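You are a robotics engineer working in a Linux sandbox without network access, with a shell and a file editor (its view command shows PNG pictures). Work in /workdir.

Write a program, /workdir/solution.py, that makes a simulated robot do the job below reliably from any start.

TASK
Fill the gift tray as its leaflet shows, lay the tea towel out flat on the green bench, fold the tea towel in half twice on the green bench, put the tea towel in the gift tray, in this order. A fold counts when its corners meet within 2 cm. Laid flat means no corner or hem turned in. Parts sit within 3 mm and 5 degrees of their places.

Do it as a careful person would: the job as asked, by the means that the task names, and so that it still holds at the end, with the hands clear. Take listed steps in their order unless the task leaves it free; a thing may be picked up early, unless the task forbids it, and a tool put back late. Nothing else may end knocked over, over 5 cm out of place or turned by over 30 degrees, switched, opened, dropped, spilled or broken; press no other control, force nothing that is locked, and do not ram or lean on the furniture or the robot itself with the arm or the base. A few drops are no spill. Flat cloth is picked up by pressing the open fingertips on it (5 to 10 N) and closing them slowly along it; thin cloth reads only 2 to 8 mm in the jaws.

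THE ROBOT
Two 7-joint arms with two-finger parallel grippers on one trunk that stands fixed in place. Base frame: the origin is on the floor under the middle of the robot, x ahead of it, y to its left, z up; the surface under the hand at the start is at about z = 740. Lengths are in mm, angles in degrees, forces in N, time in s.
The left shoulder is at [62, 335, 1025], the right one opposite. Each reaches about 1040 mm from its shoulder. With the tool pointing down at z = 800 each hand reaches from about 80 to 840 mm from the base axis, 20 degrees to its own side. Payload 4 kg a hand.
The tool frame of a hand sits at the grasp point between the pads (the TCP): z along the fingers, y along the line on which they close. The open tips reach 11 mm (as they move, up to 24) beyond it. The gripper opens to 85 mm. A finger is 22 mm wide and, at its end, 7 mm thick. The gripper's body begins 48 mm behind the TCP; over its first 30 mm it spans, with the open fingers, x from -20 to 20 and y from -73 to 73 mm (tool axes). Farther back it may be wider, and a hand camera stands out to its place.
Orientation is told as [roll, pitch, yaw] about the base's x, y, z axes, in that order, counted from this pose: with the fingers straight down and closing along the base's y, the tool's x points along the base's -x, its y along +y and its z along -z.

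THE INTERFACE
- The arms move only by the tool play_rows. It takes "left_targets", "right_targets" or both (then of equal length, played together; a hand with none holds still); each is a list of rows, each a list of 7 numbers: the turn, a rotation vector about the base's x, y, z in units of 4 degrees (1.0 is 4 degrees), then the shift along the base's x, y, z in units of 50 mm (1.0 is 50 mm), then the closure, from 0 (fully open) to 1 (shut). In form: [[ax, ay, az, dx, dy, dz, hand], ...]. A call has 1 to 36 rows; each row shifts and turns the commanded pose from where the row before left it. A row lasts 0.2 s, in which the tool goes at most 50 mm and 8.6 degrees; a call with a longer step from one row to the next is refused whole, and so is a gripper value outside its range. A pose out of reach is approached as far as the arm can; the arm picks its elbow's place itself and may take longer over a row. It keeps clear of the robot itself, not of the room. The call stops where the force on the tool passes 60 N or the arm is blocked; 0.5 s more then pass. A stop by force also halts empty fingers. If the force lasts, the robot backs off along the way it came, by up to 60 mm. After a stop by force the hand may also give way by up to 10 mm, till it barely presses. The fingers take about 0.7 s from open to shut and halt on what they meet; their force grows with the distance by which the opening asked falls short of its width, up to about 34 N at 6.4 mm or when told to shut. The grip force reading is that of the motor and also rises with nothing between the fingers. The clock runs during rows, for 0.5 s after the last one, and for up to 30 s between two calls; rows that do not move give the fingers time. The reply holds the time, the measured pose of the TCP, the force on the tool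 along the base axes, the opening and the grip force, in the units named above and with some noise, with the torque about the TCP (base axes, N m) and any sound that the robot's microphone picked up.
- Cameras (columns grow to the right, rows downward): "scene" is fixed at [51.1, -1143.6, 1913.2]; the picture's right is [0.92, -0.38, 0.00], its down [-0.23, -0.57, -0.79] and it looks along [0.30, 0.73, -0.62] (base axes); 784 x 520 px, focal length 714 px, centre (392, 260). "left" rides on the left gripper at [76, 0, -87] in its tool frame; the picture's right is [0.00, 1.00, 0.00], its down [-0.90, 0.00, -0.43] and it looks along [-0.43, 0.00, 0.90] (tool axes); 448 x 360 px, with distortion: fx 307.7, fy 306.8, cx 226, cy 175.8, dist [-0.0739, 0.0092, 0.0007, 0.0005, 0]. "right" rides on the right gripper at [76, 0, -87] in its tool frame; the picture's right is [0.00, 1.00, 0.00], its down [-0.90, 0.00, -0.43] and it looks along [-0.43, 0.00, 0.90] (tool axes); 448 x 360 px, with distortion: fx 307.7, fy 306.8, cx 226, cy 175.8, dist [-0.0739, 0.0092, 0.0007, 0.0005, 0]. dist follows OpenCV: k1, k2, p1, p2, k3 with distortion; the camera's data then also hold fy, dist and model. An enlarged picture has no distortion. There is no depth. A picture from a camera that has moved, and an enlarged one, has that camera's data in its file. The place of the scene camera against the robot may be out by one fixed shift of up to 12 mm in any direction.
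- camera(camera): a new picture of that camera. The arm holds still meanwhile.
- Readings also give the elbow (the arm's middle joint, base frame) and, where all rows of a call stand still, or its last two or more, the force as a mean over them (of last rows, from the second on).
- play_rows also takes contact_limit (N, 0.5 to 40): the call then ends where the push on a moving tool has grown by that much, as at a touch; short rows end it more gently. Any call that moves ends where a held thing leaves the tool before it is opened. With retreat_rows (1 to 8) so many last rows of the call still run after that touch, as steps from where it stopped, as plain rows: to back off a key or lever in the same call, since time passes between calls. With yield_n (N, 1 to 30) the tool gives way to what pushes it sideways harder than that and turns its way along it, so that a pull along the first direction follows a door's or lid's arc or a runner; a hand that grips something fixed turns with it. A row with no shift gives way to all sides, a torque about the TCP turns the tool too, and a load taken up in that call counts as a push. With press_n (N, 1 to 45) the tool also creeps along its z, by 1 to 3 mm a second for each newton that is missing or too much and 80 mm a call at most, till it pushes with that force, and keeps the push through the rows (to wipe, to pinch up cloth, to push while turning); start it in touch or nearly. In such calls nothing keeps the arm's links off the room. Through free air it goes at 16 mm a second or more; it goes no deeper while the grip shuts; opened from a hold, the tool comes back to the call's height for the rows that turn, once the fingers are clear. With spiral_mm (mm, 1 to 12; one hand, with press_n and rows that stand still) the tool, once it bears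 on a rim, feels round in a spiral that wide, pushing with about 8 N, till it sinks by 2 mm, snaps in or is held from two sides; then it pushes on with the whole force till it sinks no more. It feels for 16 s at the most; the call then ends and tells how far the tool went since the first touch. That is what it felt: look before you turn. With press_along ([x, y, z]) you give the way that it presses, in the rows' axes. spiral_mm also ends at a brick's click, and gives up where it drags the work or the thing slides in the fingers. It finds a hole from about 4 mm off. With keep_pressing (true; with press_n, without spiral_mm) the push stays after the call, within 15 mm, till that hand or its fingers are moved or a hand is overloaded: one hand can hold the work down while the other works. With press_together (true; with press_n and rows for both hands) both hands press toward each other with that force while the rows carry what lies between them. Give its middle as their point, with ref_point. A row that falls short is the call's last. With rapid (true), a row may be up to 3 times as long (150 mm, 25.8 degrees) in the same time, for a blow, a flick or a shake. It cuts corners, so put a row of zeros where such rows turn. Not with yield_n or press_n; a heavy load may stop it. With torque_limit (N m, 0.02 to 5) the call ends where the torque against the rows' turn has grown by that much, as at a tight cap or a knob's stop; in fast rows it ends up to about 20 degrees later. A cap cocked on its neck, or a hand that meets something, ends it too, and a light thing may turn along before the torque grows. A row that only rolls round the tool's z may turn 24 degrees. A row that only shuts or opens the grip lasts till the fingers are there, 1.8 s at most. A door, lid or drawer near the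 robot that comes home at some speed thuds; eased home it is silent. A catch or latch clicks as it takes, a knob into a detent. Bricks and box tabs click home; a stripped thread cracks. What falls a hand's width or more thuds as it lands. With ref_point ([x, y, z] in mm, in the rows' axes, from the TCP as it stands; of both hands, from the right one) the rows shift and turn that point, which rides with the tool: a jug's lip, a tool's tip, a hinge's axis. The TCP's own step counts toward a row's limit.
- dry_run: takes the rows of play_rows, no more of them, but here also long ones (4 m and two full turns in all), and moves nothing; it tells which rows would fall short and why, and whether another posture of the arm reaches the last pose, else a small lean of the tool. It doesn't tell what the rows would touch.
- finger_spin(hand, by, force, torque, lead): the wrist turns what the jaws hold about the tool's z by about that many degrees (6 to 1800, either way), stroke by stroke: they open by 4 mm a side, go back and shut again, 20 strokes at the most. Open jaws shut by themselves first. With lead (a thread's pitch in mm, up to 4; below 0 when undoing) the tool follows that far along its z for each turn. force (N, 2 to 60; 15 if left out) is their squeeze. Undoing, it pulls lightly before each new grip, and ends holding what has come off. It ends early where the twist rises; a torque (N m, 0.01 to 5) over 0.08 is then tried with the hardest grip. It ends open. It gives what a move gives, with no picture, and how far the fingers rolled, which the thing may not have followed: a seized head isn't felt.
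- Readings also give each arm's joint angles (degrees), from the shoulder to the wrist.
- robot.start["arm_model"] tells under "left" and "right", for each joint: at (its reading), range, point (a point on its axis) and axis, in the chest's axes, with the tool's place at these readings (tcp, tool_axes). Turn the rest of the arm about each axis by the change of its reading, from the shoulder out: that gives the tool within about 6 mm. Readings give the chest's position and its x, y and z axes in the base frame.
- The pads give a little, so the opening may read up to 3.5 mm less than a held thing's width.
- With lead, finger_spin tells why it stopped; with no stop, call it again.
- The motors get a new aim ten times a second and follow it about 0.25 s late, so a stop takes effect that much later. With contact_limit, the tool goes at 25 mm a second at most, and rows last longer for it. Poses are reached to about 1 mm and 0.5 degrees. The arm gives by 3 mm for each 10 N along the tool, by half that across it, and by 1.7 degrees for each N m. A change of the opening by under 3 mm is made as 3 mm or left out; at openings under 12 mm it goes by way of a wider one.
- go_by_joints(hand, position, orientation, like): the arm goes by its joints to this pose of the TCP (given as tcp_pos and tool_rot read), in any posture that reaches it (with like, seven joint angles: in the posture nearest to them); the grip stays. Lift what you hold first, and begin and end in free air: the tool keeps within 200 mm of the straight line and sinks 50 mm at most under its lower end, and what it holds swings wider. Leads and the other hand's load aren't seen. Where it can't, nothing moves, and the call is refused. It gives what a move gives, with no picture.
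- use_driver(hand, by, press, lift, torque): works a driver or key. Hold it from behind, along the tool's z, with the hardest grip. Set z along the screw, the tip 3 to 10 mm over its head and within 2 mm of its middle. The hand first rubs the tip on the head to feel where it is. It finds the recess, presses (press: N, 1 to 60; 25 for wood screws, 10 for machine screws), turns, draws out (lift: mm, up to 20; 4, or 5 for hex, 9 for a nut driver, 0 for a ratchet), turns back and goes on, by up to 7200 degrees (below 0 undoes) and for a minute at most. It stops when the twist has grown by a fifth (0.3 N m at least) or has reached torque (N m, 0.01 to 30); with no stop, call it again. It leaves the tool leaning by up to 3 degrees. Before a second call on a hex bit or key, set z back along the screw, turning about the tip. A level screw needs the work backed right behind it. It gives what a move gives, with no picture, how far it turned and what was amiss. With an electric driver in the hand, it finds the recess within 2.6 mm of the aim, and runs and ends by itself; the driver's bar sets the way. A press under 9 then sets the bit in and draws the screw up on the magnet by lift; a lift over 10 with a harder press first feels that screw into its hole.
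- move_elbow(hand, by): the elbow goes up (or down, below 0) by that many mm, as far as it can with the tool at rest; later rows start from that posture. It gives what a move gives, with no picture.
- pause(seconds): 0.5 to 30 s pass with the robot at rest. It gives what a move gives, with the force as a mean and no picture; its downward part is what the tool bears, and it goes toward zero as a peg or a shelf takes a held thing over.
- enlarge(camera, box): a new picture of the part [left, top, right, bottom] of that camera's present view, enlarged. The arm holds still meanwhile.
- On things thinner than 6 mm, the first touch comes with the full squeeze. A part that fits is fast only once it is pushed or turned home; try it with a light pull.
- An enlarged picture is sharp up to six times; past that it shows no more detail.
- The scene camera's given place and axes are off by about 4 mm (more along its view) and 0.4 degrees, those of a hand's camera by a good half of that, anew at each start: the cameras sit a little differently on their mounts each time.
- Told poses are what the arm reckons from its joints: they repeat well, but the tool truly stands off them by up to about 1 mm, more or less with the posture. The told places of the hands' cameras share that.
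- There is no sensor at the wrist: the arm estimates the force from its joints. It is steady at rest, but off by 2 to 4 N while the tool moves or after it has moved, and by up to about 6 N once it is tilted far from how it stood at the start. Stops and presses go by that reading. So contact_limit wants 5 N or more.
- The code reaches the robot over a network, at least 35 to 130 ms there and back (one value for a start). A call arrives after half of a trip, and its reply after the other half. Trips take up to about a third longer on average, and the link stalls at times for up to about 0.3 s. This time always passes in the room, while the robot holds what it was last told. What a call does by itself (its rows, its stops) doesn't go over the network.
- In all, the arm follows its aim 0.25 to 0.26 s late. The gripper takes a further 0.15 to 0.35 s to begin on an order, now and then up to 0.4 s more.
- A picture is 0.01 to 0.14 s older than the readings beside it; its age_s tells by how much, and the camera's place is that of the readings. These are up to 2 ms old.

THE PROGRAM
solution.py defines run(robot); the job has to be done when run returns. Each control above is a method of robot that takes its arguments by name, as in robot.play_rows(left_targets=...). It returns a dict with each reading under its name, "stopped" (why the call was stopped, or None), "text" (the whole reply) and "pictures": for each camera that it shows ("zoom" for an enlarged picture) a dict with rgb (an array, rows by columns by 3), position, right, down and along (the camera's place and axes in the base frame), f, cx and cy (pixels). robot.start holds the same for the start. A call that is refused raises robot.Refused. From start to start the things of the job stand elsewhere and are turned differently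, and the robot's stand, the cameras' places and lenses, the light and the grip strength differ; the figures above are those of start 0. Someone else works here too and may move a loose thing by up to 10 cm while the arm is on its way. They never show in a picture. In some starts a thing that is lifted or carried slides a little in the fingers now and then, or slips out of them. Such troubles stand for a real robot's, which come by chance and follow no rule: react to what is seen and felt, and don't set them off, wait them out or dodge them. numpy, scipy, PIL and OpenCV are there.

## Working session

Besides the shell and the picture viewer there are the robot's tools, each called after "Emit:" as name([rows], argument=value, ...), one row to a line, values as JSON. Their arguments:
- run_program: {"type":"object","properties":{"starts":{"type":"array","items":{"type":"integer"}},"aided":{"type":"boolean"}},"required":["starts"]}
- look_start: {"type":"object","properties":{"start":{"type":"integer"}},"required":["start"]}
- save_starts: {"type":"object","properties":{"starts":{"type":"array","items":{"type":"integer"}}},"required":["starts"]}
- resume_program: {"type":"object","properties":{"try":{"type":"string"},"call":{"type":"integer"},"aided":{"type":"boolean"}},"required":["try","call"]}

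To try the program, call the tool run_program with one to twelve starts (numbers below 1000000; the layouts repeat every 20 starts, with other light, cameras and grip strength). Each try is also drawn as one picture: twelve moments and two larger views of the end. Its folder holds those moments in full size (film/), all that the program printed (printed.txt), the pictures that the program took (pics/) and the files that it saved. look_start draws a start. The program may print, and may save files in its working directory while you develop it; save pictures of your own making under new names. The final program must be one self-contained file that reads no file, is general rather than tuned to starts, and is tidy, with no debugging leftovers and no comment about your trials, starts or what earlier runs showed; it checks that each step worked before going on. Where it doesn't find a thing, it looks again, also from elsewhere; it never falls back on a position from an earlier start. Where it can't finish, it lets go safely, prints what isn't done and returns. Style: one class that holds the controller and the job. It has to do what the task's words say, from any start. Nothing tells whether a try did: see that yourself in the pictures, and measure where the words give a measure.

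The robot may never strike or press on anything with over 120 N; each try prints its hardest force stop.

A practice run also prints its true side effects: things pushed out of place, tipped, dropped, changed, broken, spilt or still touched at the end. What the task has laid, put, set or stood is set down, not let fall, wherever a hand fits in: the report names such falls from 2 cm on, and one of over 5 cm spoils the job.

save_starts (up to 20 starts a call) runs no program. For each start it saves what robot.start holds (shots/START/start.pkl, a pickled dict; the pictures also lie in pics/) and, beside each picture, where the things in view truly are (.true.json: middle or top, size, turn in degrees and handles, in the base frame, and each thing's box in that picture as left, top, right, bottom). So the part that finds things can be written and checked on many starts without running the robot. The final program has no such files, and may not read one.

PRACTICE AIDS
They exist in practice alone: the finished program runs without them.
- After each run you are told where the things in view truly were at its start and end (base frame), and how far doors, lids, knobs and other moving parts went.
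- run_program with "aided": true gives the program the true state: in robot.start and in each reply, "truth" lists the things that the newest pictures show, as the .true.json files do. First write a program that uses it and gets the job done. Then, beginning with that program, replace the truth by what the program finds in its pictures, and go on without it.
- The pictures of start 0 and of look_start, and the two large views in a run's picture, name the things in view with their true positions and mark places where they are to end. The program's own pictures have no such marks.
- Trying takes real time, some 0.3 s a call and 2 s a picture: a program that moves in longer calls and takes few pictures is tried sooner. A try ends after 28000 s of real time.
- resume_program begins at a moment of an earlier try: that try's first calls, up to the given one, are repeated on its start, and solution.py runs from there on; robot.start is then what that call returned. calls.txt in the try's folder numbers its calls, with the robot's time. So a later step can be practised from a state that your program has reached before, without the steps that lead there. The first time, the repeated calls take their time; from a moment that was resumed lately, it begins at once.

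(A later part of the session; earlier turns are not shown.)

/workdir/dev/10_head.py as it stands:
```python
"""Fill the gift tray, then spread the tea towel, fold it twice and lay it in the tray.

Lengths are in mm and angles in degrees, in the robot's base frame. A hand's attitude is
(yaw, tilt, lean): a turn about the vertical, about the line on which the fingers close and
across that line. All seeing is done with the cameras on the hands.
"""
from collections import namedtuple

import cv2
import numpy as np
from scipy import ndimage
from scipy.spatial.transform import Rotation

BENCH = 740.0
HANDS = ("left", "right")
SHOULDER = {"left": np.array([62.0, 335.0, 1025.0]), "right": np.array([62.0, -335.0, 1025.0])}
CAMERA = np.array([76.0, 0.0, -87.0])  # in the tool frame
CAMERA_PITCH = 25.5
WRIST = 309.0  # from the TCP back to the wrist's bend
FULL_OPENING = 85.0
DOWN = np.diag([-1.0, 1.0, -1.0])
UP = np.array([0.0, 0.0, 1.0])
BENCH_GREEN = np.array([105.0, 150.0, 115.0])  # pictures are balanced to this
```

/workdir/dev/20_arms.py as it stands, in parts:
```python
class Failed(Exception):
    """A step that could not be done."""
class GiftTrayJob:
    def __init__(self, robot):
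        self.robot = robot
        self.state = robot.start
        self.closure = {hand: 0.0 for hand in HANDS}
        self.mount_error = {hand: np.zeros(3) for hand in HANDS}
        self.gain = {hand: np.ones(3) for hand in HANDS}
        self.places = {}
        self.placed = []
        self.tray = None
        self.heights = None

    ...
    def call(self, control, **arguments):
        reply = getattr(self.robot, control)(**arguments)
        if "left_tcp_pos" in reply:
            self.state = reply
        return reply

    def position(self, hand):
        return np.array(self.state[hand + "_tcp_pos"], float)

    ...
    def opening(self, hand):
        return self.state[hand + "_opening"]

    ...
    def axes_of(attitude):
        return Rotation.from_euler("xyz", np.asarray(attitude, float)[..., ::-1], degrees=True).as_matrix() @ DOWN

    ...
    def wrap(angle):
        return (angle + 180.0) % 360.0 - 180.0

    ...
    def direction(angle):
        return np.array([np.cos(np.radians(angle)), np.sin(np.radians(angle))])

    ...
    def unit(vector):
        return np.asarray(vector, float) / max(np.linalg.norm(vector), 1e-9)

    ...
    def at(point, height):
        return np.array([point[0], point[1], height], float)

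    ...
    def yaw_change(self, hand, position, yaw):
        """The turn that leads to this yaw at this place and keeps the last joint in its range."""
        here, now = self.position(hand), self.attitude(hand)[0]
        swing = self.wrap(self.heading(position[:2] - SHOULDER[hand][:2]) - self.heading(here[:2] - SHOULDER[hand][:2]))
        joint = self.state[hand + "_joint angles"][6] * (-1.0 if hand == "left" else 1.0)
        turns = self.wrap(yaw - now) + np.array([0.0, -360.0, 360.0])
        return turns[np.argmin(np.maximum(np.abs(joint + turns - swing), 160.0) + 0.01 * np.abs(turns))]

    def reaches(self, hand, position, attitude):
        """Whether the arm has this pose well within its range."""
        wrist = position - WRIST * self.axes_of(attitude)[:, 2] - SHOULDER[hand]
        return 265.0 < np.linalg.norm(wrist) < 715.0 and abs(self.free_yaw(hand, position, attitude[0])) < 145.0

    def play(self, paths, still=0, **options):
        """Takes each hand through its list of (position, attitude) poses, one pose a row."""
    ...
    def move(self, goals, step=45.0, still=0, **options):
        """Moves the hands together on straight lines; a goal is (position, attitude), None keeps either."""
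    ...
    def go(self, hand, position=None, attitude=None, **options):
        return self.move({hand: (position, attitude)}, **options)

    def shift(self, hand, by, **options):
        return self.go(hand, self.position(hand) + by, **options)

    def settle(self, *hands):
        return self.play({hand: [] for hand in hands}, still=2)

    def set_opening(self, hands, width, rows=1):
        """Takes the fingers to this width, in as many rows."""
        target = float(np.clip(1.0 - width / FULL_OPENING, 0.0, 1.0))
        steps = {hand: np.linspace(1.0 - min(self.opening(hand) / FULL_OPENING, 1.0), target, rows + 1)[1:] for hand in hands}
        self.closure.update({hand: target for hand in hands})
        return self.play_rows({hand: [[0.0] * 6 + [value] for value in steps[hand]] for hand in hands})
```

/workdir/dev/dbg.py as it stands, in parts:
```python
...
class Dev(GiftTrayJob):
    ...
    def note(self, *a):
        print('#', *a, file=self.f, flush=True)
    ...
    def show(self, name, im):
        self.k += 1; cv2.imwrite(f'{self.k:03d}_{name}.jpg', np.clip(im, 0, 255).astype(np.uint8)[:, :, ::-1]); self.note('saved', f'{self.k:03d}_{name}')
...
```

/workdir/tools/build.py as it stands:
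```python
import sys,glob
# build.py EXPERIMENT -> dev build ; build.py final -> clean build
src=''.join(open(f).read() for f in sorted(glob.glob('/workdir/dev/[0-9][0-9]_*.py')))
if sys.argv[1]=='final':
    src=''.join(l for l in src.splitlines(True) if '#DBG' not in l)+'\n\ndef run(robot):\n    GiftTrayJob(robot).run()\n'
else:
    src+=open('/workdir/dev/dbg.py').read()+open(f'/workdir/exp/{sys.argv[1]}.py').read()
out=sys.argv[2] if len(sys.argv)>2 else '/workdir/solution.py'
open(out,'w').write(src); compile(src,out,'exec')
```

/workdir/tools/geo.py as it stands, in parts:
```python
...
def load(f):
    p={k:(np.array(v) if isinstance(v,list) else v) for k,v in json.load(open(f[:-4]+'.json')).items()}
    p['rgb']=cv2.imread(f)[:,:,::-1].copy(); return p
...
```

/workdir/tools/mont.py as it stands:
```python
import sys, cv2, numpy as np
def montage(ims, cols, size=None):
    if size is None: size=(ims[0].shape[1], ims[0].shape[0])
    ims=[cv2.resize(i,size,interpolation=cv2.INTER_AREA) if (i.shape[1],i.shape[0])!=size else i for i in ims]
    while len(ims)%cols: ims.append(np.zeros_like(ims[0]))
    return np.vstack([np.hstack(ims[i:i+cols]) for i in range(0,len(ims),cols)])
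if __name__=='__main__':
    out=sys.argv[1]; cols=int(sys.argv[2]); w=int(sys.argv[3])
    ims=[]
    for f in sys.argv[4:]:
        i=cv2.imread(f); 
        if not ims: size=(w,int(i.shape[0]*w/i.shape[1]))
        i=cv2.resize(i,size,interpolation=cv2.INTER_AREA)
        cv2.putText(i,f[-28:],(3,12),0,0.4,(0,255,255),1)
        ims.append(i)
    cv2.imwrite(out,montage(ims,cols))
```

```bash
cd /workdir; python3 - <<'E'
s=open('dev/10_head.py').read()
s=s.replace("BENCH_GREEN = np.array([105.0, 150.0, 115.0])  # pictures are balanced to this\n",'''
# The map of the bench: cell [i, j] lies at MAP_ORIGIN + CELL * (i, j).
MAP_ORIGIN, MAP_SHAPE, CELL = np.array([140.0, -720.0]), (430, 690), 2.0

# A tint is (log red/green, log blue/green) less that of the bench.
WOOD = (0.38, -0.08)

# rings: (radius, depth under the top) of the edges seen from above; grip: how far the
# fingertips come down the side; spot: the radius of the patch that has the tint.
Part = namedtuple("Part", "radius height grip rings tint spot")
PARTS = {
    "tin": Part(25.0, 42.0, 20.0, ((25.0, 0.0),), (0.26, 0.10), 22.0),
    "lid": Part(28.5, 12.0, 9.0, ((28.0, 0.3),), (0.50, -0.30), 26.0),
    "jar": Part(17.0, 58.0, 24.0, ((17.0, 0.3), (14.5, 0.3)), (0.85, 0.14), 9.0),
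    "cork": Part(16.5, 22.0, 9.0, ((16.2, 0.3),), (0.45, -0.12), 14.0),
    "votive": Part(20.0, 50.0, 24.0, ((20.0, 0.0),), (0.46, -0.82), 18.0),
}

# The tray's first axis points from its middle to the insert with the wells.
TRAY_HALF, TRAY_HEIGHT, INSERT_TOP, INSERT_EDGE = 140.0, 30.0, 19.0, 62.0
WELLS = {"tin": ((98.0, 80.5), 26.3), "jar": ((98.0, -5.0), 17.7), "votive": ((98.0, -85.0), 21.2)}
CHAMFER = 1.6
''')
s=s.replace("from scipy import ndimage\n","from scipy import ndimage, optimize\n")
open('dev/10_head.py','w').write(s)
s=open('dev/20_arms.py').read()
s=s.replace("""        self.mount_error = {hand: np.zeros(3) for hand in HANDS}
        self.gain = {hand: np.ones(3) for hand in HANDS}
""","""        self.mount_error = {hand: np.zeros(3) for hand in HANDS}
        self.bench_tint = {}
        self.grid = MAP_ORIGIN + CELL * np.stack(np.indices(MAP_SHAPE), -1)
""")
open('dev/20_arms.py','w').write(s)
E
cat > dev/30_see.py <<'E'

    # ------------------------------------------------------------------ seeing

    def picture(self, hand, around=None, radius=None):
        """A new picture from a hand; with a point and a radius, that spot enlarged."""
        if around is None:
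            picture = dict(self.call("camera", camera=hand)["pictures"][hand])
        else:
            axes = self.axes(hand) @ Rotation.from_euler("y", -CAMERA_PITCH, degrees=True).as_matrix()
            lens = dict(self.robot.start["pictures"][hand], position=self.position(hand) + self.axes(hand) @ CAMERA,
                        right=axes[:, 1], down=-axes[:, 0], along=axes[:, 2])
            size = np.array(lens["rgb"].shape[1::-1], float)
            half = np.minimum(radius * lens["f"] / ((around - lens["position"]) @ lens["along"]) * size / size[1], size / 2)
            middle = np.clip(self.project(lens, around), half, size - half)
            box = [int(value) for value in (*(middle - half), *(middle + half))]
            picture = dict(self.call("enlarge", camera=hand, box=box)["pictures"]["zoom"])
        return self.develop(picture, hand, self.position(hand), self.axes(hand), self.opening(hand))

    def develop(self, picture, hand, position, axes, opening):
        """Adds the tints and the mask of what the hand's own fingers leave free."""
        picture["position"] = picture["position"] + axes @ self.mount_error[hand]
        logs = np.log(cv2.GaussianBlur(picture["rgb"].astype(np.float32), (0, 0), 0.6) + 4.0)
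        tint = np.dstack([logs[..., 0] - logs[..., 1], logs[..., 2] - logs[..., 1], logs[..., 1]])
        if hand not in self.bench_tint:
            green = (tint[..., 0] + tint[..., 1] < -0.25) & (tint[..., 0] < -0.1) & (tint[..., 2] > 4.1)
            self.bench_tint[hand] = np.median(tint[green], axis=0)
        picture["tint"] = tint - self.bench_tint[hand]
        free = np.ones(tint.shape[:2], np.uint8)
        inner, tip = opening / 2 - 4.0, self.tip_length(opening) + 4.0
        for side in (-1.0, 1.0):
            outline = np.array([[x, side * y, z] for x in (-14.0, 14.0) for y, z in
                                ((inner, tip), (inner + 20, tip), (inner, tip - 45), (inner + 45, tip - 45), (75.0, -62.0))])
            plain = {key: value for key, value in picture.items() if key != "dist"}
            pixels = np.clip(self.project(plain, position + outline @ axes.T), -20000, 20000)
            cv2.fillConvexPoly(free, cv2.convexHull(pixels.astype(np.int32)), 0)
        picture["free"] = free.astype(np.float32)
        return picture

    @staticmethod
    def tip_length(opening):
        """How far the fingertips reach beyond the TCP."""
        return 24.3 - 0.93 * (57.0 - np.sqrt(57.0 ** 2 - (opening / 2 - 4.7) ** 2))

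    @staticmethod
    def project(picture, points):
        offset = np.asarray(points, float) - picture["position"]
        depth = np.maximum(offset @ picture["along"], 1.0)
        x, y = offset @ picture["right"] / depth, offset @ picture["down"] / depth
        if "dist" in picture:
            k1, k2, p1, p2, k3 = picture["dist"]
            square = np.minimum(x * x + y * y, 1.5)
            gain = 1 + square * (k1 + square * (k2 + square * k3))
            x, y = (x * gain + 2 * p1 * x * y + p2 * (square + 2 * x * x),
                    y * gain + 2 * p2 * x * y + p1 * (square + 2 * y * y))
        return np.stack([picture["cx"] + picture["f"] * x, picture["cy"] + picture.get("fy", picture["f"]) * y], -1)

    def sample(self, picture, points, *layers):
        """The values of some layers of a picture where an array of points shows in it."""
        pixels = self.project(picture, points).astype(np.float32)
        return [cv2.remap(picture[layer] if isinstance(layer, str) else layer, pixels[..., 0], pixels[..., 1], cv2.INTER_LINEAR)
                for layer in layers]

    def from_above(self, pictures, height, grid=None):
        """The tints on a level plane, each from the picture that sees it most steeply, and where any does."""
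        grid = self.grid if grid is None else grid
        points = np.dstack([grid, np.full(grid.shape[:2], height)])
        tints, best = np.zeros(points.shape, np.float32), np.full(grid.shape[:2], np.inf)
        for picture in pictures:
            tint, free = self.sample(picture, points, "tint", "free")
            slant = np.linalg.norm(grid - picture["position"][:2], axis=-1) / (picture["position"][2] - height)
            better = (free > 0.99) & (slant < best)
            tints[better], best[better] = tint[better], slant[better]
        return tints, best < 1.3

    @staticmethod
    def likeness(tints, tint, spread):
        return np.exp(-((tints[..., 0] - tint[0]) ** 2 + (tints[..., 1] - tint[1]) ** 2) / spread ** 2).astype(np.float32)

    @staticmethod
    def is_green(tints):
        return (tints[..., 0] < 0.13) & (tints[..., 0] + 0.5 * tints[..., 1] < 0.13) & (np.abs(tints[..., 1] + 0.05) < 0.2)

    @staticmethod
    def is_red(tints):
        return (tints[..., 0] > 0.68) & (tints[..., 1] > -0.25)

    @staticmethod
    def disc(radius, cell=CELL):
        size = int(np.ceil(radius / cell))
        return (np.hypot(*np.mgrid[-size:size + 1, -size:size + 1]) * cell <= radius).astype(np.uint8)

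    @staticmethod
    def largest(mask):
        labels, count = ndimage.label(mask)
        return labels == 1 + np.argmax(np.bincount(labels.ravel())[1:]) if count else np.zeros(mask.shape, bool)

    def in_tray_frame(self, points):
        along = self.direction(self.tray[2])
        return (np.asarray(points)[..., :2] - self.tray[:2]) @ np.array([along, [-along[1], along[0]]]).T

    def tray_point(self, point):
        along = self.direction(self.tray[2])
        return self.tray[:2] + np.asarray(point) @ np.array([along, [-along[1], along[0]]])

    def find_tray(self, pictures):
        """The tray's middle and heading, from its wooden floor and rim around the green insert."""
        tints, seen = self.from_above(pictures, BENCH + TRAY_HEIGHT)
        wood = np.minimum(1.5 * self.likeness(tints, WOOD, 0.17), 1.0)
        image = np.where(seen, wood - self.is_green(tints), 0.0).astype(np.float32)

        def match(angle, scale):
            size = int(225 / CELL / scale)
            offsets = np.stack(np.mgrid[-size:size + 1, -size:size + 1], -1) * CELL * scale
            along, across = offsets @ self.direction(angle), offsets @ self.direction(angle + 90)
            out = np.maximum(np.abs(along), np.abs(across))
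            model = np.select([out > TRAY_HALF + 16, out > TRAY_HALF, out > TRAY_HALF - 8, along > INSERT_EDGE],
                              [0.0, -1.5, 2.0, -1.0], 0.3).astype(np.float32)
            scores = cv2.filter2D(image[::scale, ::scale], -1, model, borderType=cv2.BORDER_CONSTANT) / np.abs(model).sum()
            best = np.unravel_index(np.argmax(scores), scores.shape)
            return scores[best], (*self.grid[::scale, ::scale][best], angle)

        rough = max(match(angle, 2) for angle in range(0, 360, 5))[1][2]
        score, tray = max(match(angle, 1) for angle in np.arange(rough - 4.0, rough + 4.1, 0.5))
        self.note('tray', round(score, 2), np.array(tray))  #DBG
        return np.array(tray) if score > 0.45 else None

    def spot_part(self, name, pictures, base=BENCH):
        """Where a round patch of the part's tint and size stands clear of its surroundings."""
        part, found = PARTS[name], []
        inner = self.disc(part.spot).astype(np.float32)
        outer = self.disc(part.radius + 13).astype(np.float32)
        hole = self.disc(part.radius + 5)
        outer -= np.pad(hole, (len(outer) - len(hole)) // 2)
        for picture in pictures:
            tints, seen = self.from_above([picture], base + part.height - (12.0 if name == "jar" else 0.0))
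            like = self.likeness(tints, part.tint, 0.45 if name == "jar" else 0.16) * seen
            if name == "jar":
                like *= np.clip((tints[..., 0] - 0.3) / 0.25, 0.0, 1.0) * (tints[..., 1] > -0.08)
            around = 1.5 * like + 0.5 * (seen & ~self.is_green(tints))
            scores = cv2.filter2D(like, -1, inner / inner.sum()) - cv2.filter2D(around.astype(np.float32), -1, outer / outer.sum())
            scores[self.heights > BENCH + 45] = -1.0
            for other, place in self.places.items():
                if other != name and other in self.placed:
                    scores[np.linalg.norm(self.grid - place[:2], axis=-1) < 20] = -1.0
            best = np.unravel_index(np.argmax(scores), scores.shape)
            found.append((scores[best], *self.grid[best]))
        score, *place = max(found)
        self.note('spot', name, np.round(np.array(found), 2).tolist())  #DBG
        return self.at(place, base + part.height) if score > 0.3 else None

    def fit_rings(self, picture, rings, guess, reach, depth=0.0, normal=UP):
        """Fits circles about one axis to the edges in a picture.

        The middle is sought within reach of the guess, and within depth along the line of sight.
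        Gives the middle and the share of the circles that lies on an edge.
        """
        image = cv2.GaussianBlur(picture["rgb"].astype(np.float32), (0, 0), 1.0)
        first = self.unit(np.cross([0.0, 1.0, 0.0], normal))
        plane = np.array([first, np.cross(normal, first)])
        spokes = self.direction(np.arange(0, 360, 4)).T @ plane
        outline = np.concatenate([radius * spokes - below * normal for radius, below in rings])
        spokes = np.tile(spokes, (len(rings), 1))
        sight = (guess - picture["position"]) / abs((guess - picture["position"]) @ normal)

        def edges(middles, width):
            points = middles[:, None] + outline
            (outside, free), (inside,) = (self.sample(picture, points + width * spokes, image, "free"),
                                          self.sample(picture, points - width * spokes, image))
            contrast = np.linalg.norm(outside - inside, axis=-1) / (np.linalg.norm(outside + inside, axis=-1) + 60.0)
            return np.where(free > 0.99, contrast, np.nan)

        def score(middles, width):
            contrast = np.nan_to_num(edges(middles, width), nan=0.015)
            return (contrast / (contrast + 0.05)).mean(axis=1)

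        steps = np.arange(-reach, reach + 0.1, 0.6)
        level = guess + np.stack(np.meshgrid(steps, steps), -1).reshape(-1, 2) @ plane
        middles = np.concatenate([level + sight * along for along in np.arange(-depth, depth + 0.1, 3.0)])
        middle = middles[np.argmax(np.concatenate([score(chunk, 0.6) for chunk in np.array_split(middles, 1 + len(middles) // 1000)]))]
        ways = np.vstack([plane, 3.0 * sight]) if depth else plane
        best = optimize.minimize(lambda v: -score((middle + v @ ways)[None], 0.3)[0], np.zeros(len(ways)), method="Nelder-Mead",
                                 options={"initial_simplex": 0.4 * np.eye(len(ways) + 1, len(ways), -1), "xatol": 0.02})
        middle = middle + best.x @ ways
        contrast = edges(middle[None], 0.6)[0].reshape(len(rings), -1)
        visible = ~np.isnan(contrast).any(axis=0)
        share = (contrast[:, visible].max(axis=0) > 0.018).sum() / max(visible.sum(), 0.6 * visible.size)
        self.debug_rings(picture, middle + outline, share, -best.fun)  #DBG
        return middle, share

    def survey(self):
        """Looks over the bench with both hands and maps what stands on it."""
        self.set_opening(HANDS, FULL_OPENING)
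        self.rise()
        self.move({"left": ((430, 230, 1110), (90, 0, 0)), "right": ((450, -330, 1110), (-90, 0, 0))}, still=1)
        pictures = [self.picture("right"), self.picture("left")]
        for y in (70, -90):
            self.go("left", (430, y, 1110), still=1)
            pictures.append(self.picture("left"))
        self.map_bench(pictures)
        return pictures

    def map_bench(self, pictures):
        """Finds the bench's edges and the tray, and bounds the heights of the other large things."""
        tints, seen = self.from_above(pictures, BENCH)
        green = self.is_green(tints) & seen
        bench = self.largest(cv2.morphologyEx(green.astype(np.uint8), cv2.MORPH_OPEN, self.disc(5)))
        self.front = self.grid[np.argmax(bench.sum(axis=1) > 40), 0, 0]
        wall = self.grid[0, np.flatnonzero(bench.sum(axis=0) > 8)[-1], 1] + 8.0
        tray = self.find_tray(pictures)
        self.tray = self.tray if tray is None else tray
        things = seen & ~green & (self.grid[..., 0] > self.front + 6) & (self.grid[..., 1] < wall - 14)
        in_tray = np.zeros(MAP_SHAPE, bool)
        if self.tray is not None:
            out = np.abs(self.in_tray_frame(self.grid)).max(axis=-1)
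            things &= out > TRAY_HALF + 18
            in_tray = out < TRAY_HALF + 2
            wall = max(wall, self.grid[in_tray][:, 1].max())
        towel = self.towel_mask(tints, seen)
        large = cv2.morphologyEx((things & ~towel).astype(np.uint8), cv2.MORPH_CLOSE, self.disc(4))
        large = cv2.morphologyEx(ndimage.binary_fill_holes(large).astype(np.uint8), cv2.MORPH_OPEN, self.disc(36))
        large = cv2.dilate(large, self.disc(16)) & things
        large = ndimage.binary_fill_holes(cv2.morphologyEx(large, cv2.MORPH_CLOSE, self.disc(4)))
        shirts = self.likeness(tints, PARTS["votive"].tint, 0.4) > 0.3
        self.heights = np.full(MAP_SHAPE, BENCH)
        labels, count = ndimage.label(large)
        for label in range(1, count + 1):
            thing = labels == label
            hidden = thing | ~seen
            top = 130.0 if shirts[thing].mean() > 0.5 else 270.0
            self.heights[thing] += np.minimum(20.0 + 2.0 * CELL * ndimage.distance_transform_edt(hidden), top)[thing]
        self.heights[in_tray] = BENCH + TRAY_HEIGHT
        self.heights[self.grid[..., 1] > wall] = 2000.0
        self.heap = np.minimum(2.0 * CELL * ndimage.distance_transform_edt(towel), 100.0) + 15.0 * towel
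        self.note('front', self.front, 'wall', wall)  #DBG

    def towel_mask(self, tints, seen, cell=CELL):
        """The towel: the largest red patch, with the white stripes between."""
        red = self.is_red(tints) & seen
        near = cv2.dilate(red.astype(np.uint8), self.disc(13, cell)) > 0
        cloth = near & seen & (tints[..., 0] + tints[..., 1] > 0.24) & (tints[..., 1] > -0.06) | red
        cloth = cv2.morphologyEx(cloth.astype(np.uint8), cv2.MORPH_CLOSE, self.disc(2, cell))
        labels, count = ndimage.label(cloth)
        reds = np.bincount(labels[red], minlength=count + 1)
        reds[0] = 0
        return (labels == np.argmax(reds)) & (reds.max() * cell ** 2 > 2000)
E
cat >> dev/dbg.py <<'E'
def _debug_rings(self, picture, pts, share, score):
    im = picture['rgb'].copy()
    im[picture['free'] < 0.5] //= 2
    for u, v in self.project(picture, pts[::2]):
        cv2.circle(im, (int(round(u)), int(round(v))), 1, (255, 0, 255), -1)
    cv2.putText(im, f'{share:.2f} {score:.2f}', (5, 350), 0, 0.6, (255, 255, 0), 2)
    self.show('ring', im)
Dev.debug_rings = _debug_rings
E
cat > exp/none.py <<'E'
def experiment(j): pass
E
cat > tools/off.py <<'E'
import sys,os,pickle,subprocess,importlib.util,numpy as np,cv2
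sys.path.insert(0,'/workdir/tools')
subprocess.check_call(['python3','/workdir/tools/build.py','none','/tmp/sol_dev.py'])
sp=importlib.util.spec_from_file_location('S','/tmp/sol_dev.py'); S=importlib.util.module_from_spec(sp); sys.modules['S']=S; sp.loader.exec_module(S)
import mont
class Stub:
    start=pickle.load(open('/workdir/shots/0/start.pkl','rb'))
def job(verbose=True):
    cwd=os.getcwd(); os.makedirs('/tmp/off',exist_ok=True); os.chdir('/tmp/off'); j=S.Dev(Stub()); os.chdir(cwd)
    j.note=print if verbose else (lambda *a:None); j.ims=[]; j.show=lambda n,im: j.ims.append(np.clip(im,0,255).astype(np.uint8)); j.dump=lambda *a:None
    return j
def dev(j,p): return j.develop(dict(p),p['hand'],p['tcp'],p['axes'],p['opening'])
def rgb(t):
    g=np.exp(t[...,2]+5.0); return np.clip(np.dstack([g*np.exp(t[...,0]-.23),g,g*np.exp(t[...,1]-.21)]),0,255).astype(np.uint8)
def save(ims,cols,size=None,f='/workdir/view/a.png'): cv2.imwrite(f,mont.montage([np.ascontiguousarray(i[:,:,::-1]) for i in ims],cols,size))
E
cat > /tmp/m.py <<'E'
import sys; sys.path.insert(0,'tools')
from off import *
import time
ims=[]
for r in [21,22,23,27,29,30,32,35]:
    out,t=pickle.load(open(f'runs/005_start{r}/001_survey.pkl','rb'))
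    j=job(False); P=[dev(j,out[i]) for i in (1,0,2,3)]; t0=time.time()
    L=[]; j.note=lambda *a:L.append(a)
    j.map_bench(P); tr=t['gift tray']; b=t['green bench_top']['top']
    print(r,L[0][1],j.tray-[*tr['centre'][:2],tr['yaw']%360],'front',j.front-(b[0]-350),'wall',L[1][3]-b[1]-730,end=' ')
    for n,m in zip(S.PARTS,['candle tin','tin lid','match jar','jar cork','beeswax votive']):
        q=j.spot_part(n,P[1:]); print(n,None if q is None else q[:2]-t[m]['centre'][:2],max(L[-1][2])[0],end=' ')
    print(round(time.time()-t0,1))
    tt,seen=j.from_above(P,740); im=rgb(tt)*seen[...,None]; h=j.heights+j.heap-740
    im=np.where(h[...,None]>0,0.5*im+0.5*cv2.applyColorMap(np.clip(h,0,255).astype(np.uint8),cv2.COLORMAP_JET)[...,::-1],im).astype(np.uint8)
    ims.append(im[::-1,::-1])
save(ims,3,(600,374))
E
python3 /tmp/m.py
```

```text
21 0.8 [ 1. -2.  1.] front -6.0 wall -32.0 tin [-3. -1.] 0.87 lid [ 0. -1.] 0.97 jar [0. 1.] 0.88 cork [1. 1.] 0.97 votive [ 8. -9.] 0.58 2.9
22 0.77 [ 0. -6.  0.] front -12.0 wall -18.0 tin [-4. -7.] 0.85 lid [ 0. -1.] 0.95 jar [-1. -5.] 0.87 cork [ 2. -9.] 0.97 votive [11. -8.] 0.66 2.9
23 0.87 [ 0.   0.  -0.5] front -12.0 wall 14.0 tin [-12.  -3.] 0.55 lid [-2. -1.] 0.96 jar [-2.  0.] 0.91 cork [1. 1.] 0.97 votive [ 2. -8.] 0.71 3.0
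27 0.87 [-3. -2.  0.] front -4.0 wall -28.0 tin [-4. -2.] 0.88 lid [-2. -1.] 0.98 jar [-4. -1.] 0.74 cork [-2. -3.] 0.96 votive [-4. -1.] 0.72 2.9
29 0.82 [-4.  -2.   0.5] front -14.0 wall 14.0 tin [-6. -1.] 0.87 lid [-4. -1.] 0.96 jar [-3.  0.] 0.85 cork [ 0. -3.] 0.93 votive [11. -3.] 0.44 3.2
30 0.86 [ 4.   3.  -0.5] front -6.0 wall 18.0 tin [-1.  3.] 0.85 lid [2. 4.] 0.97 jar [4. 2.] 0.84 cork [1. 2.] 0.97 votive [14.  3.] 0.62 2.4
32 0.8 [ 4. -3.  0.] front -10.0 wall 10.0 tin [ 0. -3.] 0.93 lid [ 2. -4.] 0.95 jar [ 2. -2.] 0.84 cork [ 4. -6.] 0.97 votive [ 9. -5.] 0.67 2.9
35 0.83 [ 2.  -6.  -0.5] front -12.0 wall -14.0 tin [-2. -4.] 0.87 lid [ 1. -2.] 0.98 jar [ 0. -3.] 0.8 cork [ 0. -5.] 0.97 votive [9. 6.] 0.5 2.4
```

View /workdir/view/a.png

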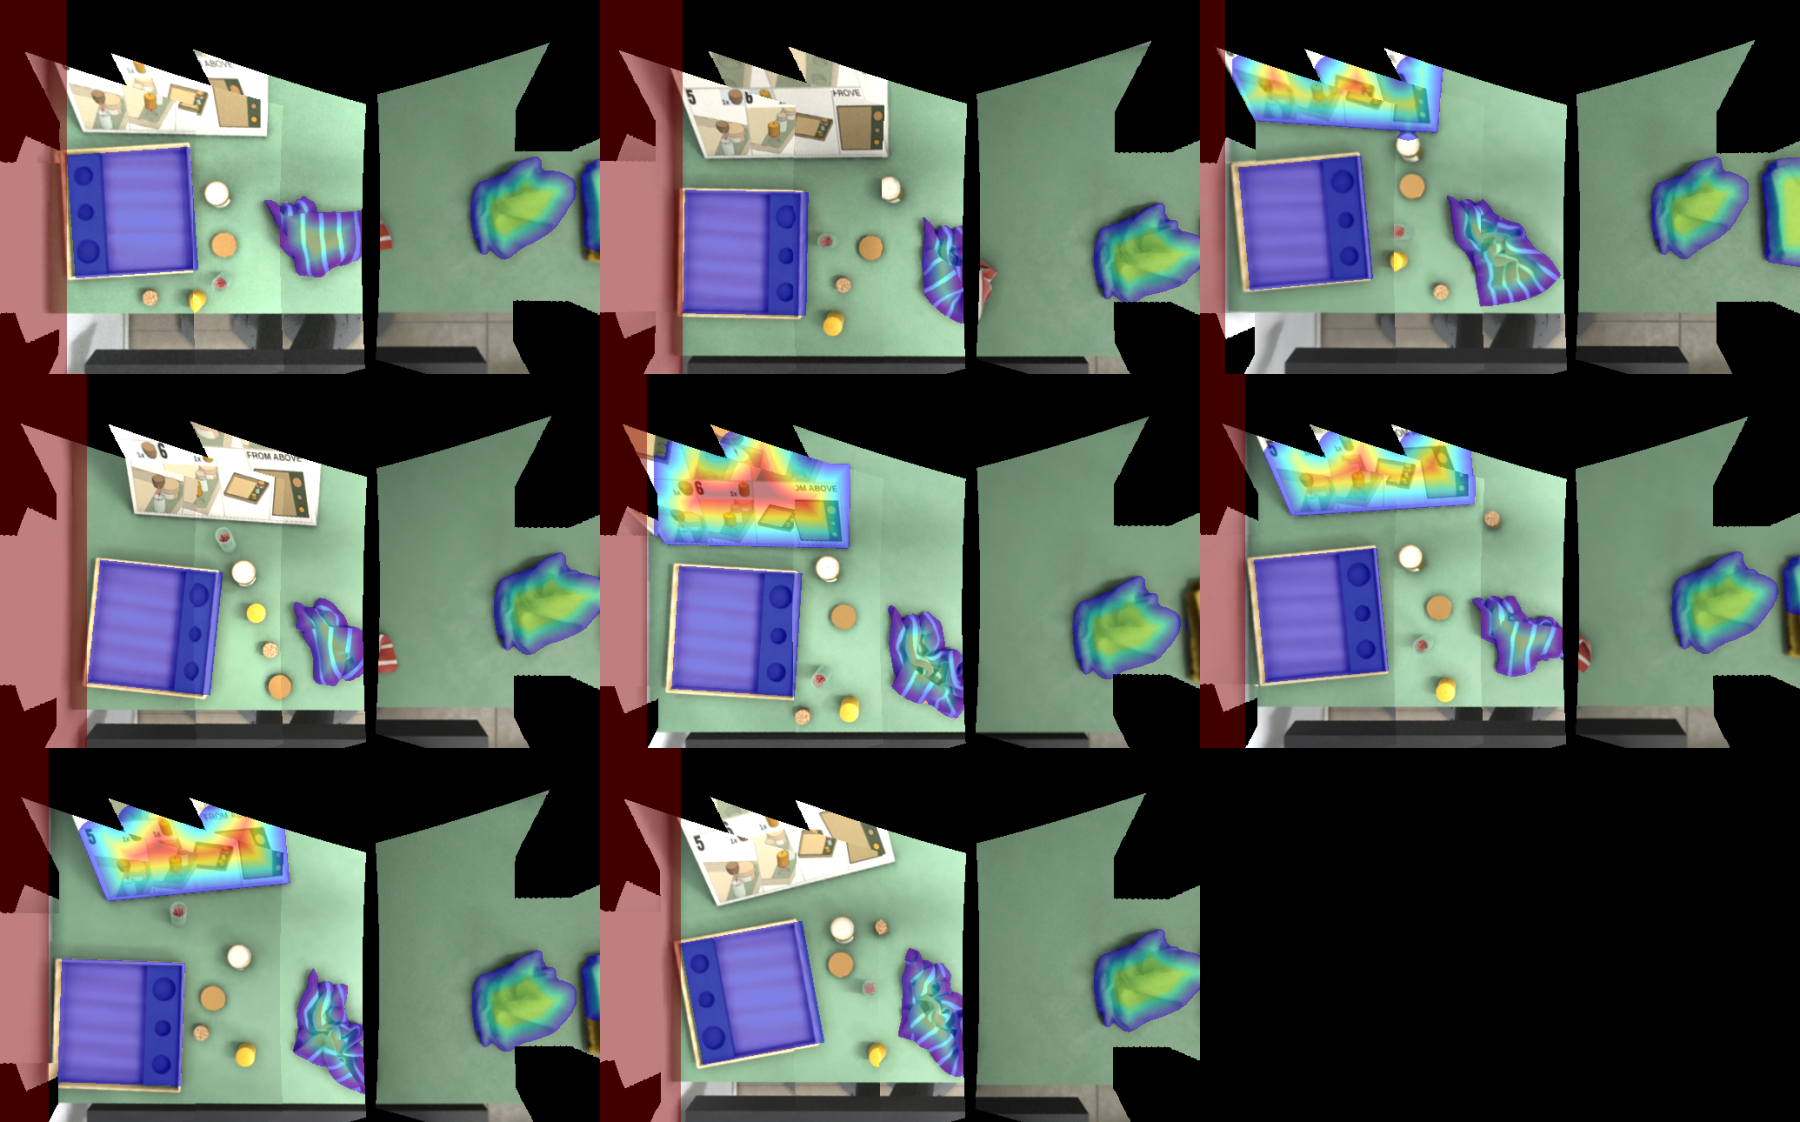

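```bash
cd /workdir; python3 - <<'E'
s=open('dev/30_see.py').read()
s=s.replace('''        self.move({"left": ((430, 230, 1110), (90, 0, 0)), "right": ((450, -330, 1110), (-90, 0, 0))}, still=1)
        pictures = [self.picture("right"), self.picture("left")]
        for y in (70, -90):
            self.go("left", (430, y, 1110), still=1)
            pictures.append(self.picture("left"))
''','''        pictures = []
        for left, right in ((240, -170), (90, -370), (-60, None)):
            goals = {"left": ((450, left, 1110), (90, 0, 0)), "right": ((470, right or -420, 1110), (-90, 0, 0))}
            self.move(goals, still=1)
            pictures += [self.picture(hand) for hand in (HANDS if right else HANDS[:1])]
''')
s=s.replace('''        bench = self.largest(cv2.morphologyEx(green.astype(np.uint8), cv2.MORPH_OPEN, self.disc(5)))
        self.front = self.grid[np.argmax(bench.sum(axis=1) > 40), 0, 0]
        wall = self.grid[0, np.flatnonzero(bench.sum(axis=0) > 8)[-1], 1] + 8.0
''','''        bench = self.largest(cv2.morphologyEx(green.astype(np.uint8), cv2.MORPH_OPEN, self.disc(3)))
        self.front = self.grid[np.argmax(bench.sum(axis=1) > 100), 0, 0] + 8.0
        wall = self.grid[0, np.flatnonzero(bench.sum(axis=0) > 8)[-1], 1] + 2.0
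''')
s=s.replace('base + part.height - (12.0 if name == "jar" else 0.0)','base + part.height - part.spot[1]').replace('self.disc(part.spot)','self.disc(part.spot[0])')
open('dev/30_see.py','w').write(s)
s=open('dev/10_head.py').read()
s=s.replace("spot: the radius of the patch that has the tint.","spot: radius and depth of the patch that has the tint.")
s=s.replace("(0.26, 0.10), 22.0)","(0.26, 0.10), (22.0, 3.0))").replace("-0.30), 26.0)","-0.30), (26.0, 0.0))").replace("0.14), 9.0)","0.14), (9.0, 12.0))").replace("-0.12), 14.0)","-0.12), (14.0, 3.0))").replace("-0.82), 18.0)","-0.82), (18.0, 20.0))")
s+='''
# The leaflet's steps: a part, the well it goes to, and for a closure the part that it is pressed on.
STEPS = (("tin", "tin", None), ("lid", "tin", "tin"), ("jar", "jar", None), ("cork", "jar", "jar"), ("votive", "votive", None))
SEAT = {"tin": 7.0, "lid": 40.0, "jar": 7.0, "cork": 55.0, "votive": 7.0}  # each part's foot over the bench when it is home
'''
open('dev/10_head.py','w').write(s)
E
cat > dev/40_room.py <<'E'

    # ------------------------------------------------------------------ keeping clear

    def outline(self, opening):
        """Points on the outside of a hand and its wrist, in the tool frame."""
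        half, tip = opening / 2, self.tip_length(opening)
        points = [[x, side * y, z] for side in (-1, 1) for x, y, z in (
            (11, half, tip), (-11, half, tip), (11, half + 8, tip), (-11, half + 8, tip), (0, half + 14, tip - 6),
            (17, half + 33, tip - 42), (-17, half + 33, tip - 42), (17, 70, -62), (-17, 70, -62), (0, 75, -90),
            (20, 12, -48), (-20, 12, -48), (-56, 20, -82), (-56, 20, -120), (68, 16, -94), (93, 16, -82),
            (101, 16, -103), (83, 48, -140))]
        for back, radius in ((105, 40), (200, 40), (310, 52)):
            points += [[*(radius * self.direction(angle)), -back] for angle in range(0, 360, 45)]
        return np.array(points, float)

    def obstacles(self, near, skip=(), towel=True):
        """What stands around a place, as columns (x, y, top)."""
        heights = np.maximum(self.heights, BENCH + self.heap) if towel else self.heights.copy()
        for name, top in self.places.items():
            if name not in skip:
                inside = np.linalg.norm(self.grid - top[:2], axis=-1) < PARTS[name].radius + 2
                heights[inside] = np.maximum(heights[inside], top[2])
        grid, heights = self.grid[::2, ::2], ndimage.maximum_filter(heights, 2)[::2, ::2]
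        keep = (heights > BENCH + 1) & (np.linalg.norm(grid - near[:2], axis=-1) < 230)
        return np.vstack([np.column_stack([grid[keep], heights[keep]]), [near[0], near[1], 0.0]]).astype(np.float32)

    def clearance(self, columns, position, attitude, opening):
        points = (position + self.outline(opening) @ self.axes_of(attitude).T).astype(np.float32)
        gaps = points[:, None] - columns[columns[:, 2] > points[:, 2].min() - 40]
        gaps[..., 2] = np.maximum(gaps[..., 2], 0.0)
        return float(np.sqrt((gaps ** 2).sum(axis=-1).min(initial=1600.0)))

    def best_attitude(self, hand, point, reach, opening, tilts, skip=(), prefer=90.0):
        """The (merit, attitude) that leaves most room when the spot at reach along the fingers is at the point."""
        columns, options = self.obstacles(point, skip), [(-np.inf, None)]
        for tilt in tilts:
            for yaw in range(0, 360, 10):
                attitude = np.array([yaw, tilt, 0.0])
                position = point - reach * self.axes_of(attitude)[:, 2]
                if self.reaches(hand, position, attitude) and self.reaches(hand, position + 100 * UP, attitude):
                    room = min(self.clearance(columns, position, attitude, opening), 14.0)
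                    options.append((room - 0.02 * abs(self.wrap(yaw - prefer)) - 0.2 * abs(tilt), attitude))
        return max(options, key=lambda option: option[0])

    def rise(self, height=930.0):
        """Lifts whichever hands are lower than this, straight up."""
        low = {hand: (self.at(self.position(hand), height), None) for hand in HANDS if self.position(hand)[2] < height - 5}
        if low:
            self.move(low)

    def travel(self, hand, position, attitude, still=0, skip=()):
        """Goes up, across and down to a pose, by way of the bench's middle where the straight way is tight."""
        here, now = self.position(hand), self.attitude(hand)
        turn = np.array([self.yaw_change(hand, position, attitude[0]), attitude[1] - now[1], attitude[2] - now[2]])
        routes = []
        for lift in (0.0, 40.0, 90.0):
            level = max(here[2], position[2]) + lift
            start, end = (self.at(here, level), now), (self.at(position, level), now + turn)
            middle = self.at(np.clip((here[:2] + position[:2]) / 2, (400, -200), (480, 220)), level)
            routes += [[start, end], [start, (middle, now), (middle, now + turn), end]]
        rooms = []
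        for route in routes:
            rooms.append(min(self.room_along(hand, first, second, skip) for first, second in zip(route, route[1:])))
            if rooms[-1] > 8.0:
                break
        self.note('travel', hand, position, attitude, np.array(rooms))  #DBG
        stops = [*routes[int(np.argmax(np.array(rooms) - 0.5 * np.arange(len(rooms))))], (position, attitude)]
        stops = [stop for stop, before in zip(stops, [(here, now)] + stops)
                 if np.linalg.norm(stop[0] - before[0]) + np.abs(self.wrap(stop[1] - before[1])).sum() > 0.5] or stops[-1:]
        for number, stop in enumerate(stops, 1):
            reply = self.go(hand, *stop, still=still if number == len(stops) else 0)
            if reply["stopped"]:
                return False
        return True

    def room_along(self, hand, first, second, skip):
        count = 2 + int(np.linalg.norm(second[0] - first[0]) / 40 + abs(second[1][0] - first[1][0]) / 20)
        room = np.inf
        for part in np.linspace(0.0, 1.0, count):
            position, attitude = (a + part * (b - a) for a, b in zip(first, second))
            wrist = np.linalg.norm(position - WRIST * self.axes_of(attitude)[:, 2] - SHOULDER[hand])
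            room = min(room, wrist - 245.0, self.clearance(self.obstacles(position, skip), position, attitude, self.opening(hand)))
        return room
E
cat > dev/50_fill.py <<'E'

    # ------------------------------------------------------------------ filling the tray

    def fill_tray(self):
        self.take_stock()
        for name, well, under in STEPS:
            for _ in range(5):
                if self.fit_part(name, well, under):
                    break
                self.take_stock()
            else:
                raise Failed(f"the {name} is not in its place")

    def take_stock(self):
        """Finds the tray and the parts that are still to be put in."""
        pictures = self.survey()
        if self.tray is None:
            raise Failed("the gift tray was not found")
        for name, well, _ in STEPS:
            if name in self.placed:
                self.places[name][:2] = self.tray_point(WELLS[well][0])
            else:
                self.places.pop(name, None)
                top = self.spot_part(name, pictures)
                if top is not None:
                    self.places[name] = top
        self.note('stock', self.tray, self.places)  #DBG

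    def plan_part(self, name, goal, under):
        """The attitudes for picking a part up and for setting it down; they share one tilt."""
        part, plans = PARTS[name], []
        tip = self.tip_length(2 * part.radius)
        for tilt in (0.0, -8.0, -15.0):
            put = self.best_attitude("left", goal - part.grip * UP, tip, 2 * part.radius + 10, [tilt], (name, under))
            if put[1] is not None:
                pick = self.best_attitude("left", self.places[name] - part.grip * UP, tip, 2 * part.radius + 20, [tilt], (name,), put[1][0])
                plans.append((min(pick[0], put[0]) + 0.1 * (pick[0] + put[0]), pick[1], put[1]))
                if plans[-1][0] > 13.0:
                    break
        merit, pick, put = max(plans + [(-np.inf, None, None)], key=lambda plan: plan[0])
        self.note('plan', name, plans)  #DBG
        if pick is None:
            raise Failed(f"the {name} is out of reach")
        return pick, put

    def grip_pose(self, name, top, attitude):
        """Where the TCP stands when the hand holds a part whose top is at this point."""
        part = PARTS[name]
        lowest = 11.0 * abs(np.sin(np.radians(attitude[1])))
        return top - (part.grip - lowest) * UP - self.tip_length(2 * part.radius) * self.axes_of(attitude)[:, 2]

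    def fit_part(self, name, well, under):
        """Takes one part to its place. False when it has to be looked for again."""
        part = PARTS[name]
        if name not in self.places:
            return False
        goal = self.at(self.tray_point(WELLS[well][0]), BENCH + SEAT[name] + part.height)
        plan = self.approach_part(name, goal, under)
        held = plan and self.grasp_part(name, plan[0])
        if not held:
            return False
        return self.insert_part(name, well, under, goal, plan[1], held)

    def approach_part(self, name, goal, under):
        """Brings the open hand over the part, following it if it was moved. Gives the plan."""
        part = PARTS[name]
        for _ in range(4):
            pick, put = self.plan_part(name, goal, under)
            planned = self.places[name]
            hover = self.grip_pose(name, planned, pick)
            self.travel("left", self.at(hover, max(hover[2] + 90.0, 880.0)), pick, still=1)
            if abs(self.opening("left") - FULL_OPENING) > 3:
                self.set_opening(["left"], FULL_OPENING)
            top = self.spot_part(name, [self.picture("left")], planned[2] - part.height)
            if top is None:
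                return None
            self.places[name] = top
            if np.linalg.norm(top - planned) < 25:
                top, share = self.fit_rings(self.picture("left", top, part.radius + 22), part.rings, top, 9.0)
                self.note('over', name, top, share); self.true_part(name)  #DBG
                if share < 0.6:
                    return None
                self.places[name] = top
                return pick, put
        return None

    def grasp_part(self, name, attitude):
        """Goes down around the part and shuts on it. Gives its top and its axis in the tool frame."""
        part, top = PARTS[name], self.places[name]
        position = self.grip_pose(name, top, attitude)
        self.closure["left"] = 1.0 - (2 * part.radius + 20) / FULL_OPENING
        self.go("left", position + (part.grip + 8) * UP, attitude, still=1)
        top, share = self.fit_rings(self.picture("left", top, part.radius + 16), part.rings, top, 5.0)
        self.note('near', name, top, share)  #DBG
        if share < 0.6:
            return None
        position = self.grip_pose(name, top, attitude)
        self.go("left", position + (part.grip + 8) * UP, attitude)
        if self.go("left", position, attitude, contact_limit=7)["stopped"]:
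            return None
        self.set_opening(["left"], 2 * part.radius - 6, rows=4)
        self.set_opening(["left"], 0.0)
        self.settle("left")
        if abs(self.opening("left") - (2 * part.radius - 1.5)) > 4.0:
            self.release(name)
            return None
        picture = self.picture("left", top, part.radius + 14)
        seen, share = self.fit_rings(picture, part.rings, top, 4.0, depth=3.0)
        axes, position = self.axes("left"), self.position("left")
        self.note('held', name, seen, share, 'tool', axes.T @ (seen - position), 'dz', seen[2] - top[2]); self.true_part(name)  #DBG
        if name == "tin" and share > 0.7:
            error = axes.T @ (seen - position) * [0.0, 1.0, 0.0] + axes.T @ UP * (seen[2] - top[2])
            self.mount_error["left"] -= np.clip(error, -4.0, 4.0)
            seen = seen - axes @ np.clip(error, -4.0, 4.0)
            self.note('mount', self.mount_error["left"])  #DBG
        sight = seen - picture["position"]
        level = seen + sight * (top[2] - seen[2]) / sight[2]
        return axes.T @ (level - position), axes.T @ (seen - position), axes.T @ UP

    def release(self, name):
        """Opens just wide enough and draws the hand straight up."""
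        self.set_opening(["left"], 2 * PARTS[name].radius + 11, rows=3)
        self.settle("left")
        self.shift("left", (PARTS[name].grip + 12) * UP, step=20.0)

    def holding(self, name):
        return abs(self.opening("left") - (2 * PARTS[name].radius - 1.5)) < 4.0

    def insert_part(self, name, well, under, goal, attitude, held):
        """Carries the held part over its place, lines the two up in the same camera and sets it in."""
        part = PARTS[name]
        grasped, first_seen, axis = held
        del self.places[name]
        carry = self.at(self.position("left"), self.position("left")[2] + 92.0)
        if self.go("left", carry, step=25.0)["stopped"] or not self.holding(name):
            return False
        axes = self.axes_of(attitude)
        aside = axes[:, 1] * np.sign(axes[:2, 1] @ (self.tray[:2] - goal[:2] - (20.0, 0.0)))
        look = self.at(goal - axes @ grasped + 70.0 * aside, max(carry[2], goal[2] + 70.0 - (axes @ grasped)[2]))
        if not self.travel("left", look, attitude, still=2) or not self.holding(name):
            return False
        if under:
            rings, mouth = PARTS[under].rings, self.at(goal, self.places[under][2])
        else:
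            radius = WELLS[well][1]
            rings, mouth = ((radius + CHAMFER, 0.0), (radius, CHAMFER)), self.at(goal, BENCH + INSERT_TOP)
        mouth, share = self.fit_rings(self.picture("left", mouth, rings[0][0] + 20), rings, mouth, 12.0)
        self.note('mouth', name, mouth, share, 'tray frame', self.true_tray_frame(mouth))  #DBG
        axes, position = self.axes("left"), self.position("left")
        guess = position + axes @ first_seen
        seen, held_share = self.fit_rings(self.picture("left", guess, part.radius + 14), part.rings, guess, 4.0, 3.0, axes @ axis)
        slide = axes.T @ (seen - position) - first_seen
        self.note('slide', slide, held_share)  #DBG
        offset = self.axes_of(attitude) @ (grasped + slide)
        goal = self.at(mouth, goal[2])
        self.go("left", self.at(goal - offset, look[2]), attitude)
        depth = goal[2] - part.height - mouth[2]
        self.go("left", goal - offset + (8.0 - depth) * UP, attitude, still=1, step=25.0)
        self.go("left", goal - offset - 4.0 * UP, attitude, contact_limit=6, step=4.0)
        self.note('touch, high by', self.position("left")[2] - (goal - offset)[2])  #DBG
        reply = self.play({"left": []}, still=8, press_n=30 if under else 8, press_along=[0.0, 0.0, -1.0])
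        self.note('pressed, high by', self.position("left")[2] - (goal - offset)[2])  #DBG
        self.release(name)
        self.places[name] = goal
        self.placed.append(name)
        self.picture("left", goal, 50); self.true_part(name)  #DBG
        self.rise(880.0)
        return True
E
cat >> dev/dbg.py <<'E'
NAMES = dict(zip(PARTS, ['candle tin', 'tin lid', 'match jar', 'jar cork', 'beeswax votive']))
def _true_part(self, name):
    o = self.truth.get(NAMES[name])
    if o: self.note('TRUE', name, o['centre'], o['foot_top_z'], 'tilt', o['tilt'], 'yaw', o['yaw'])
def _true_tray_frame(self, p):
    o = self.truth.get('gift tray')
    if not o: return None
    a = self.direction(o['yaw']); d = p[:2] - o['centre'][:2]
    return np.array([d @ a, d @ [-a[1], a[0]]])
Dev.true_part = _true_part; Dev.true_tray_frame = _true_tray_frame
E
cat > exp/fill.py <<'E'
def experiment(j):
    j.fill_tray()
    j.survey()
E
python3 tools/build.py fill
```

```text
(no output)
```

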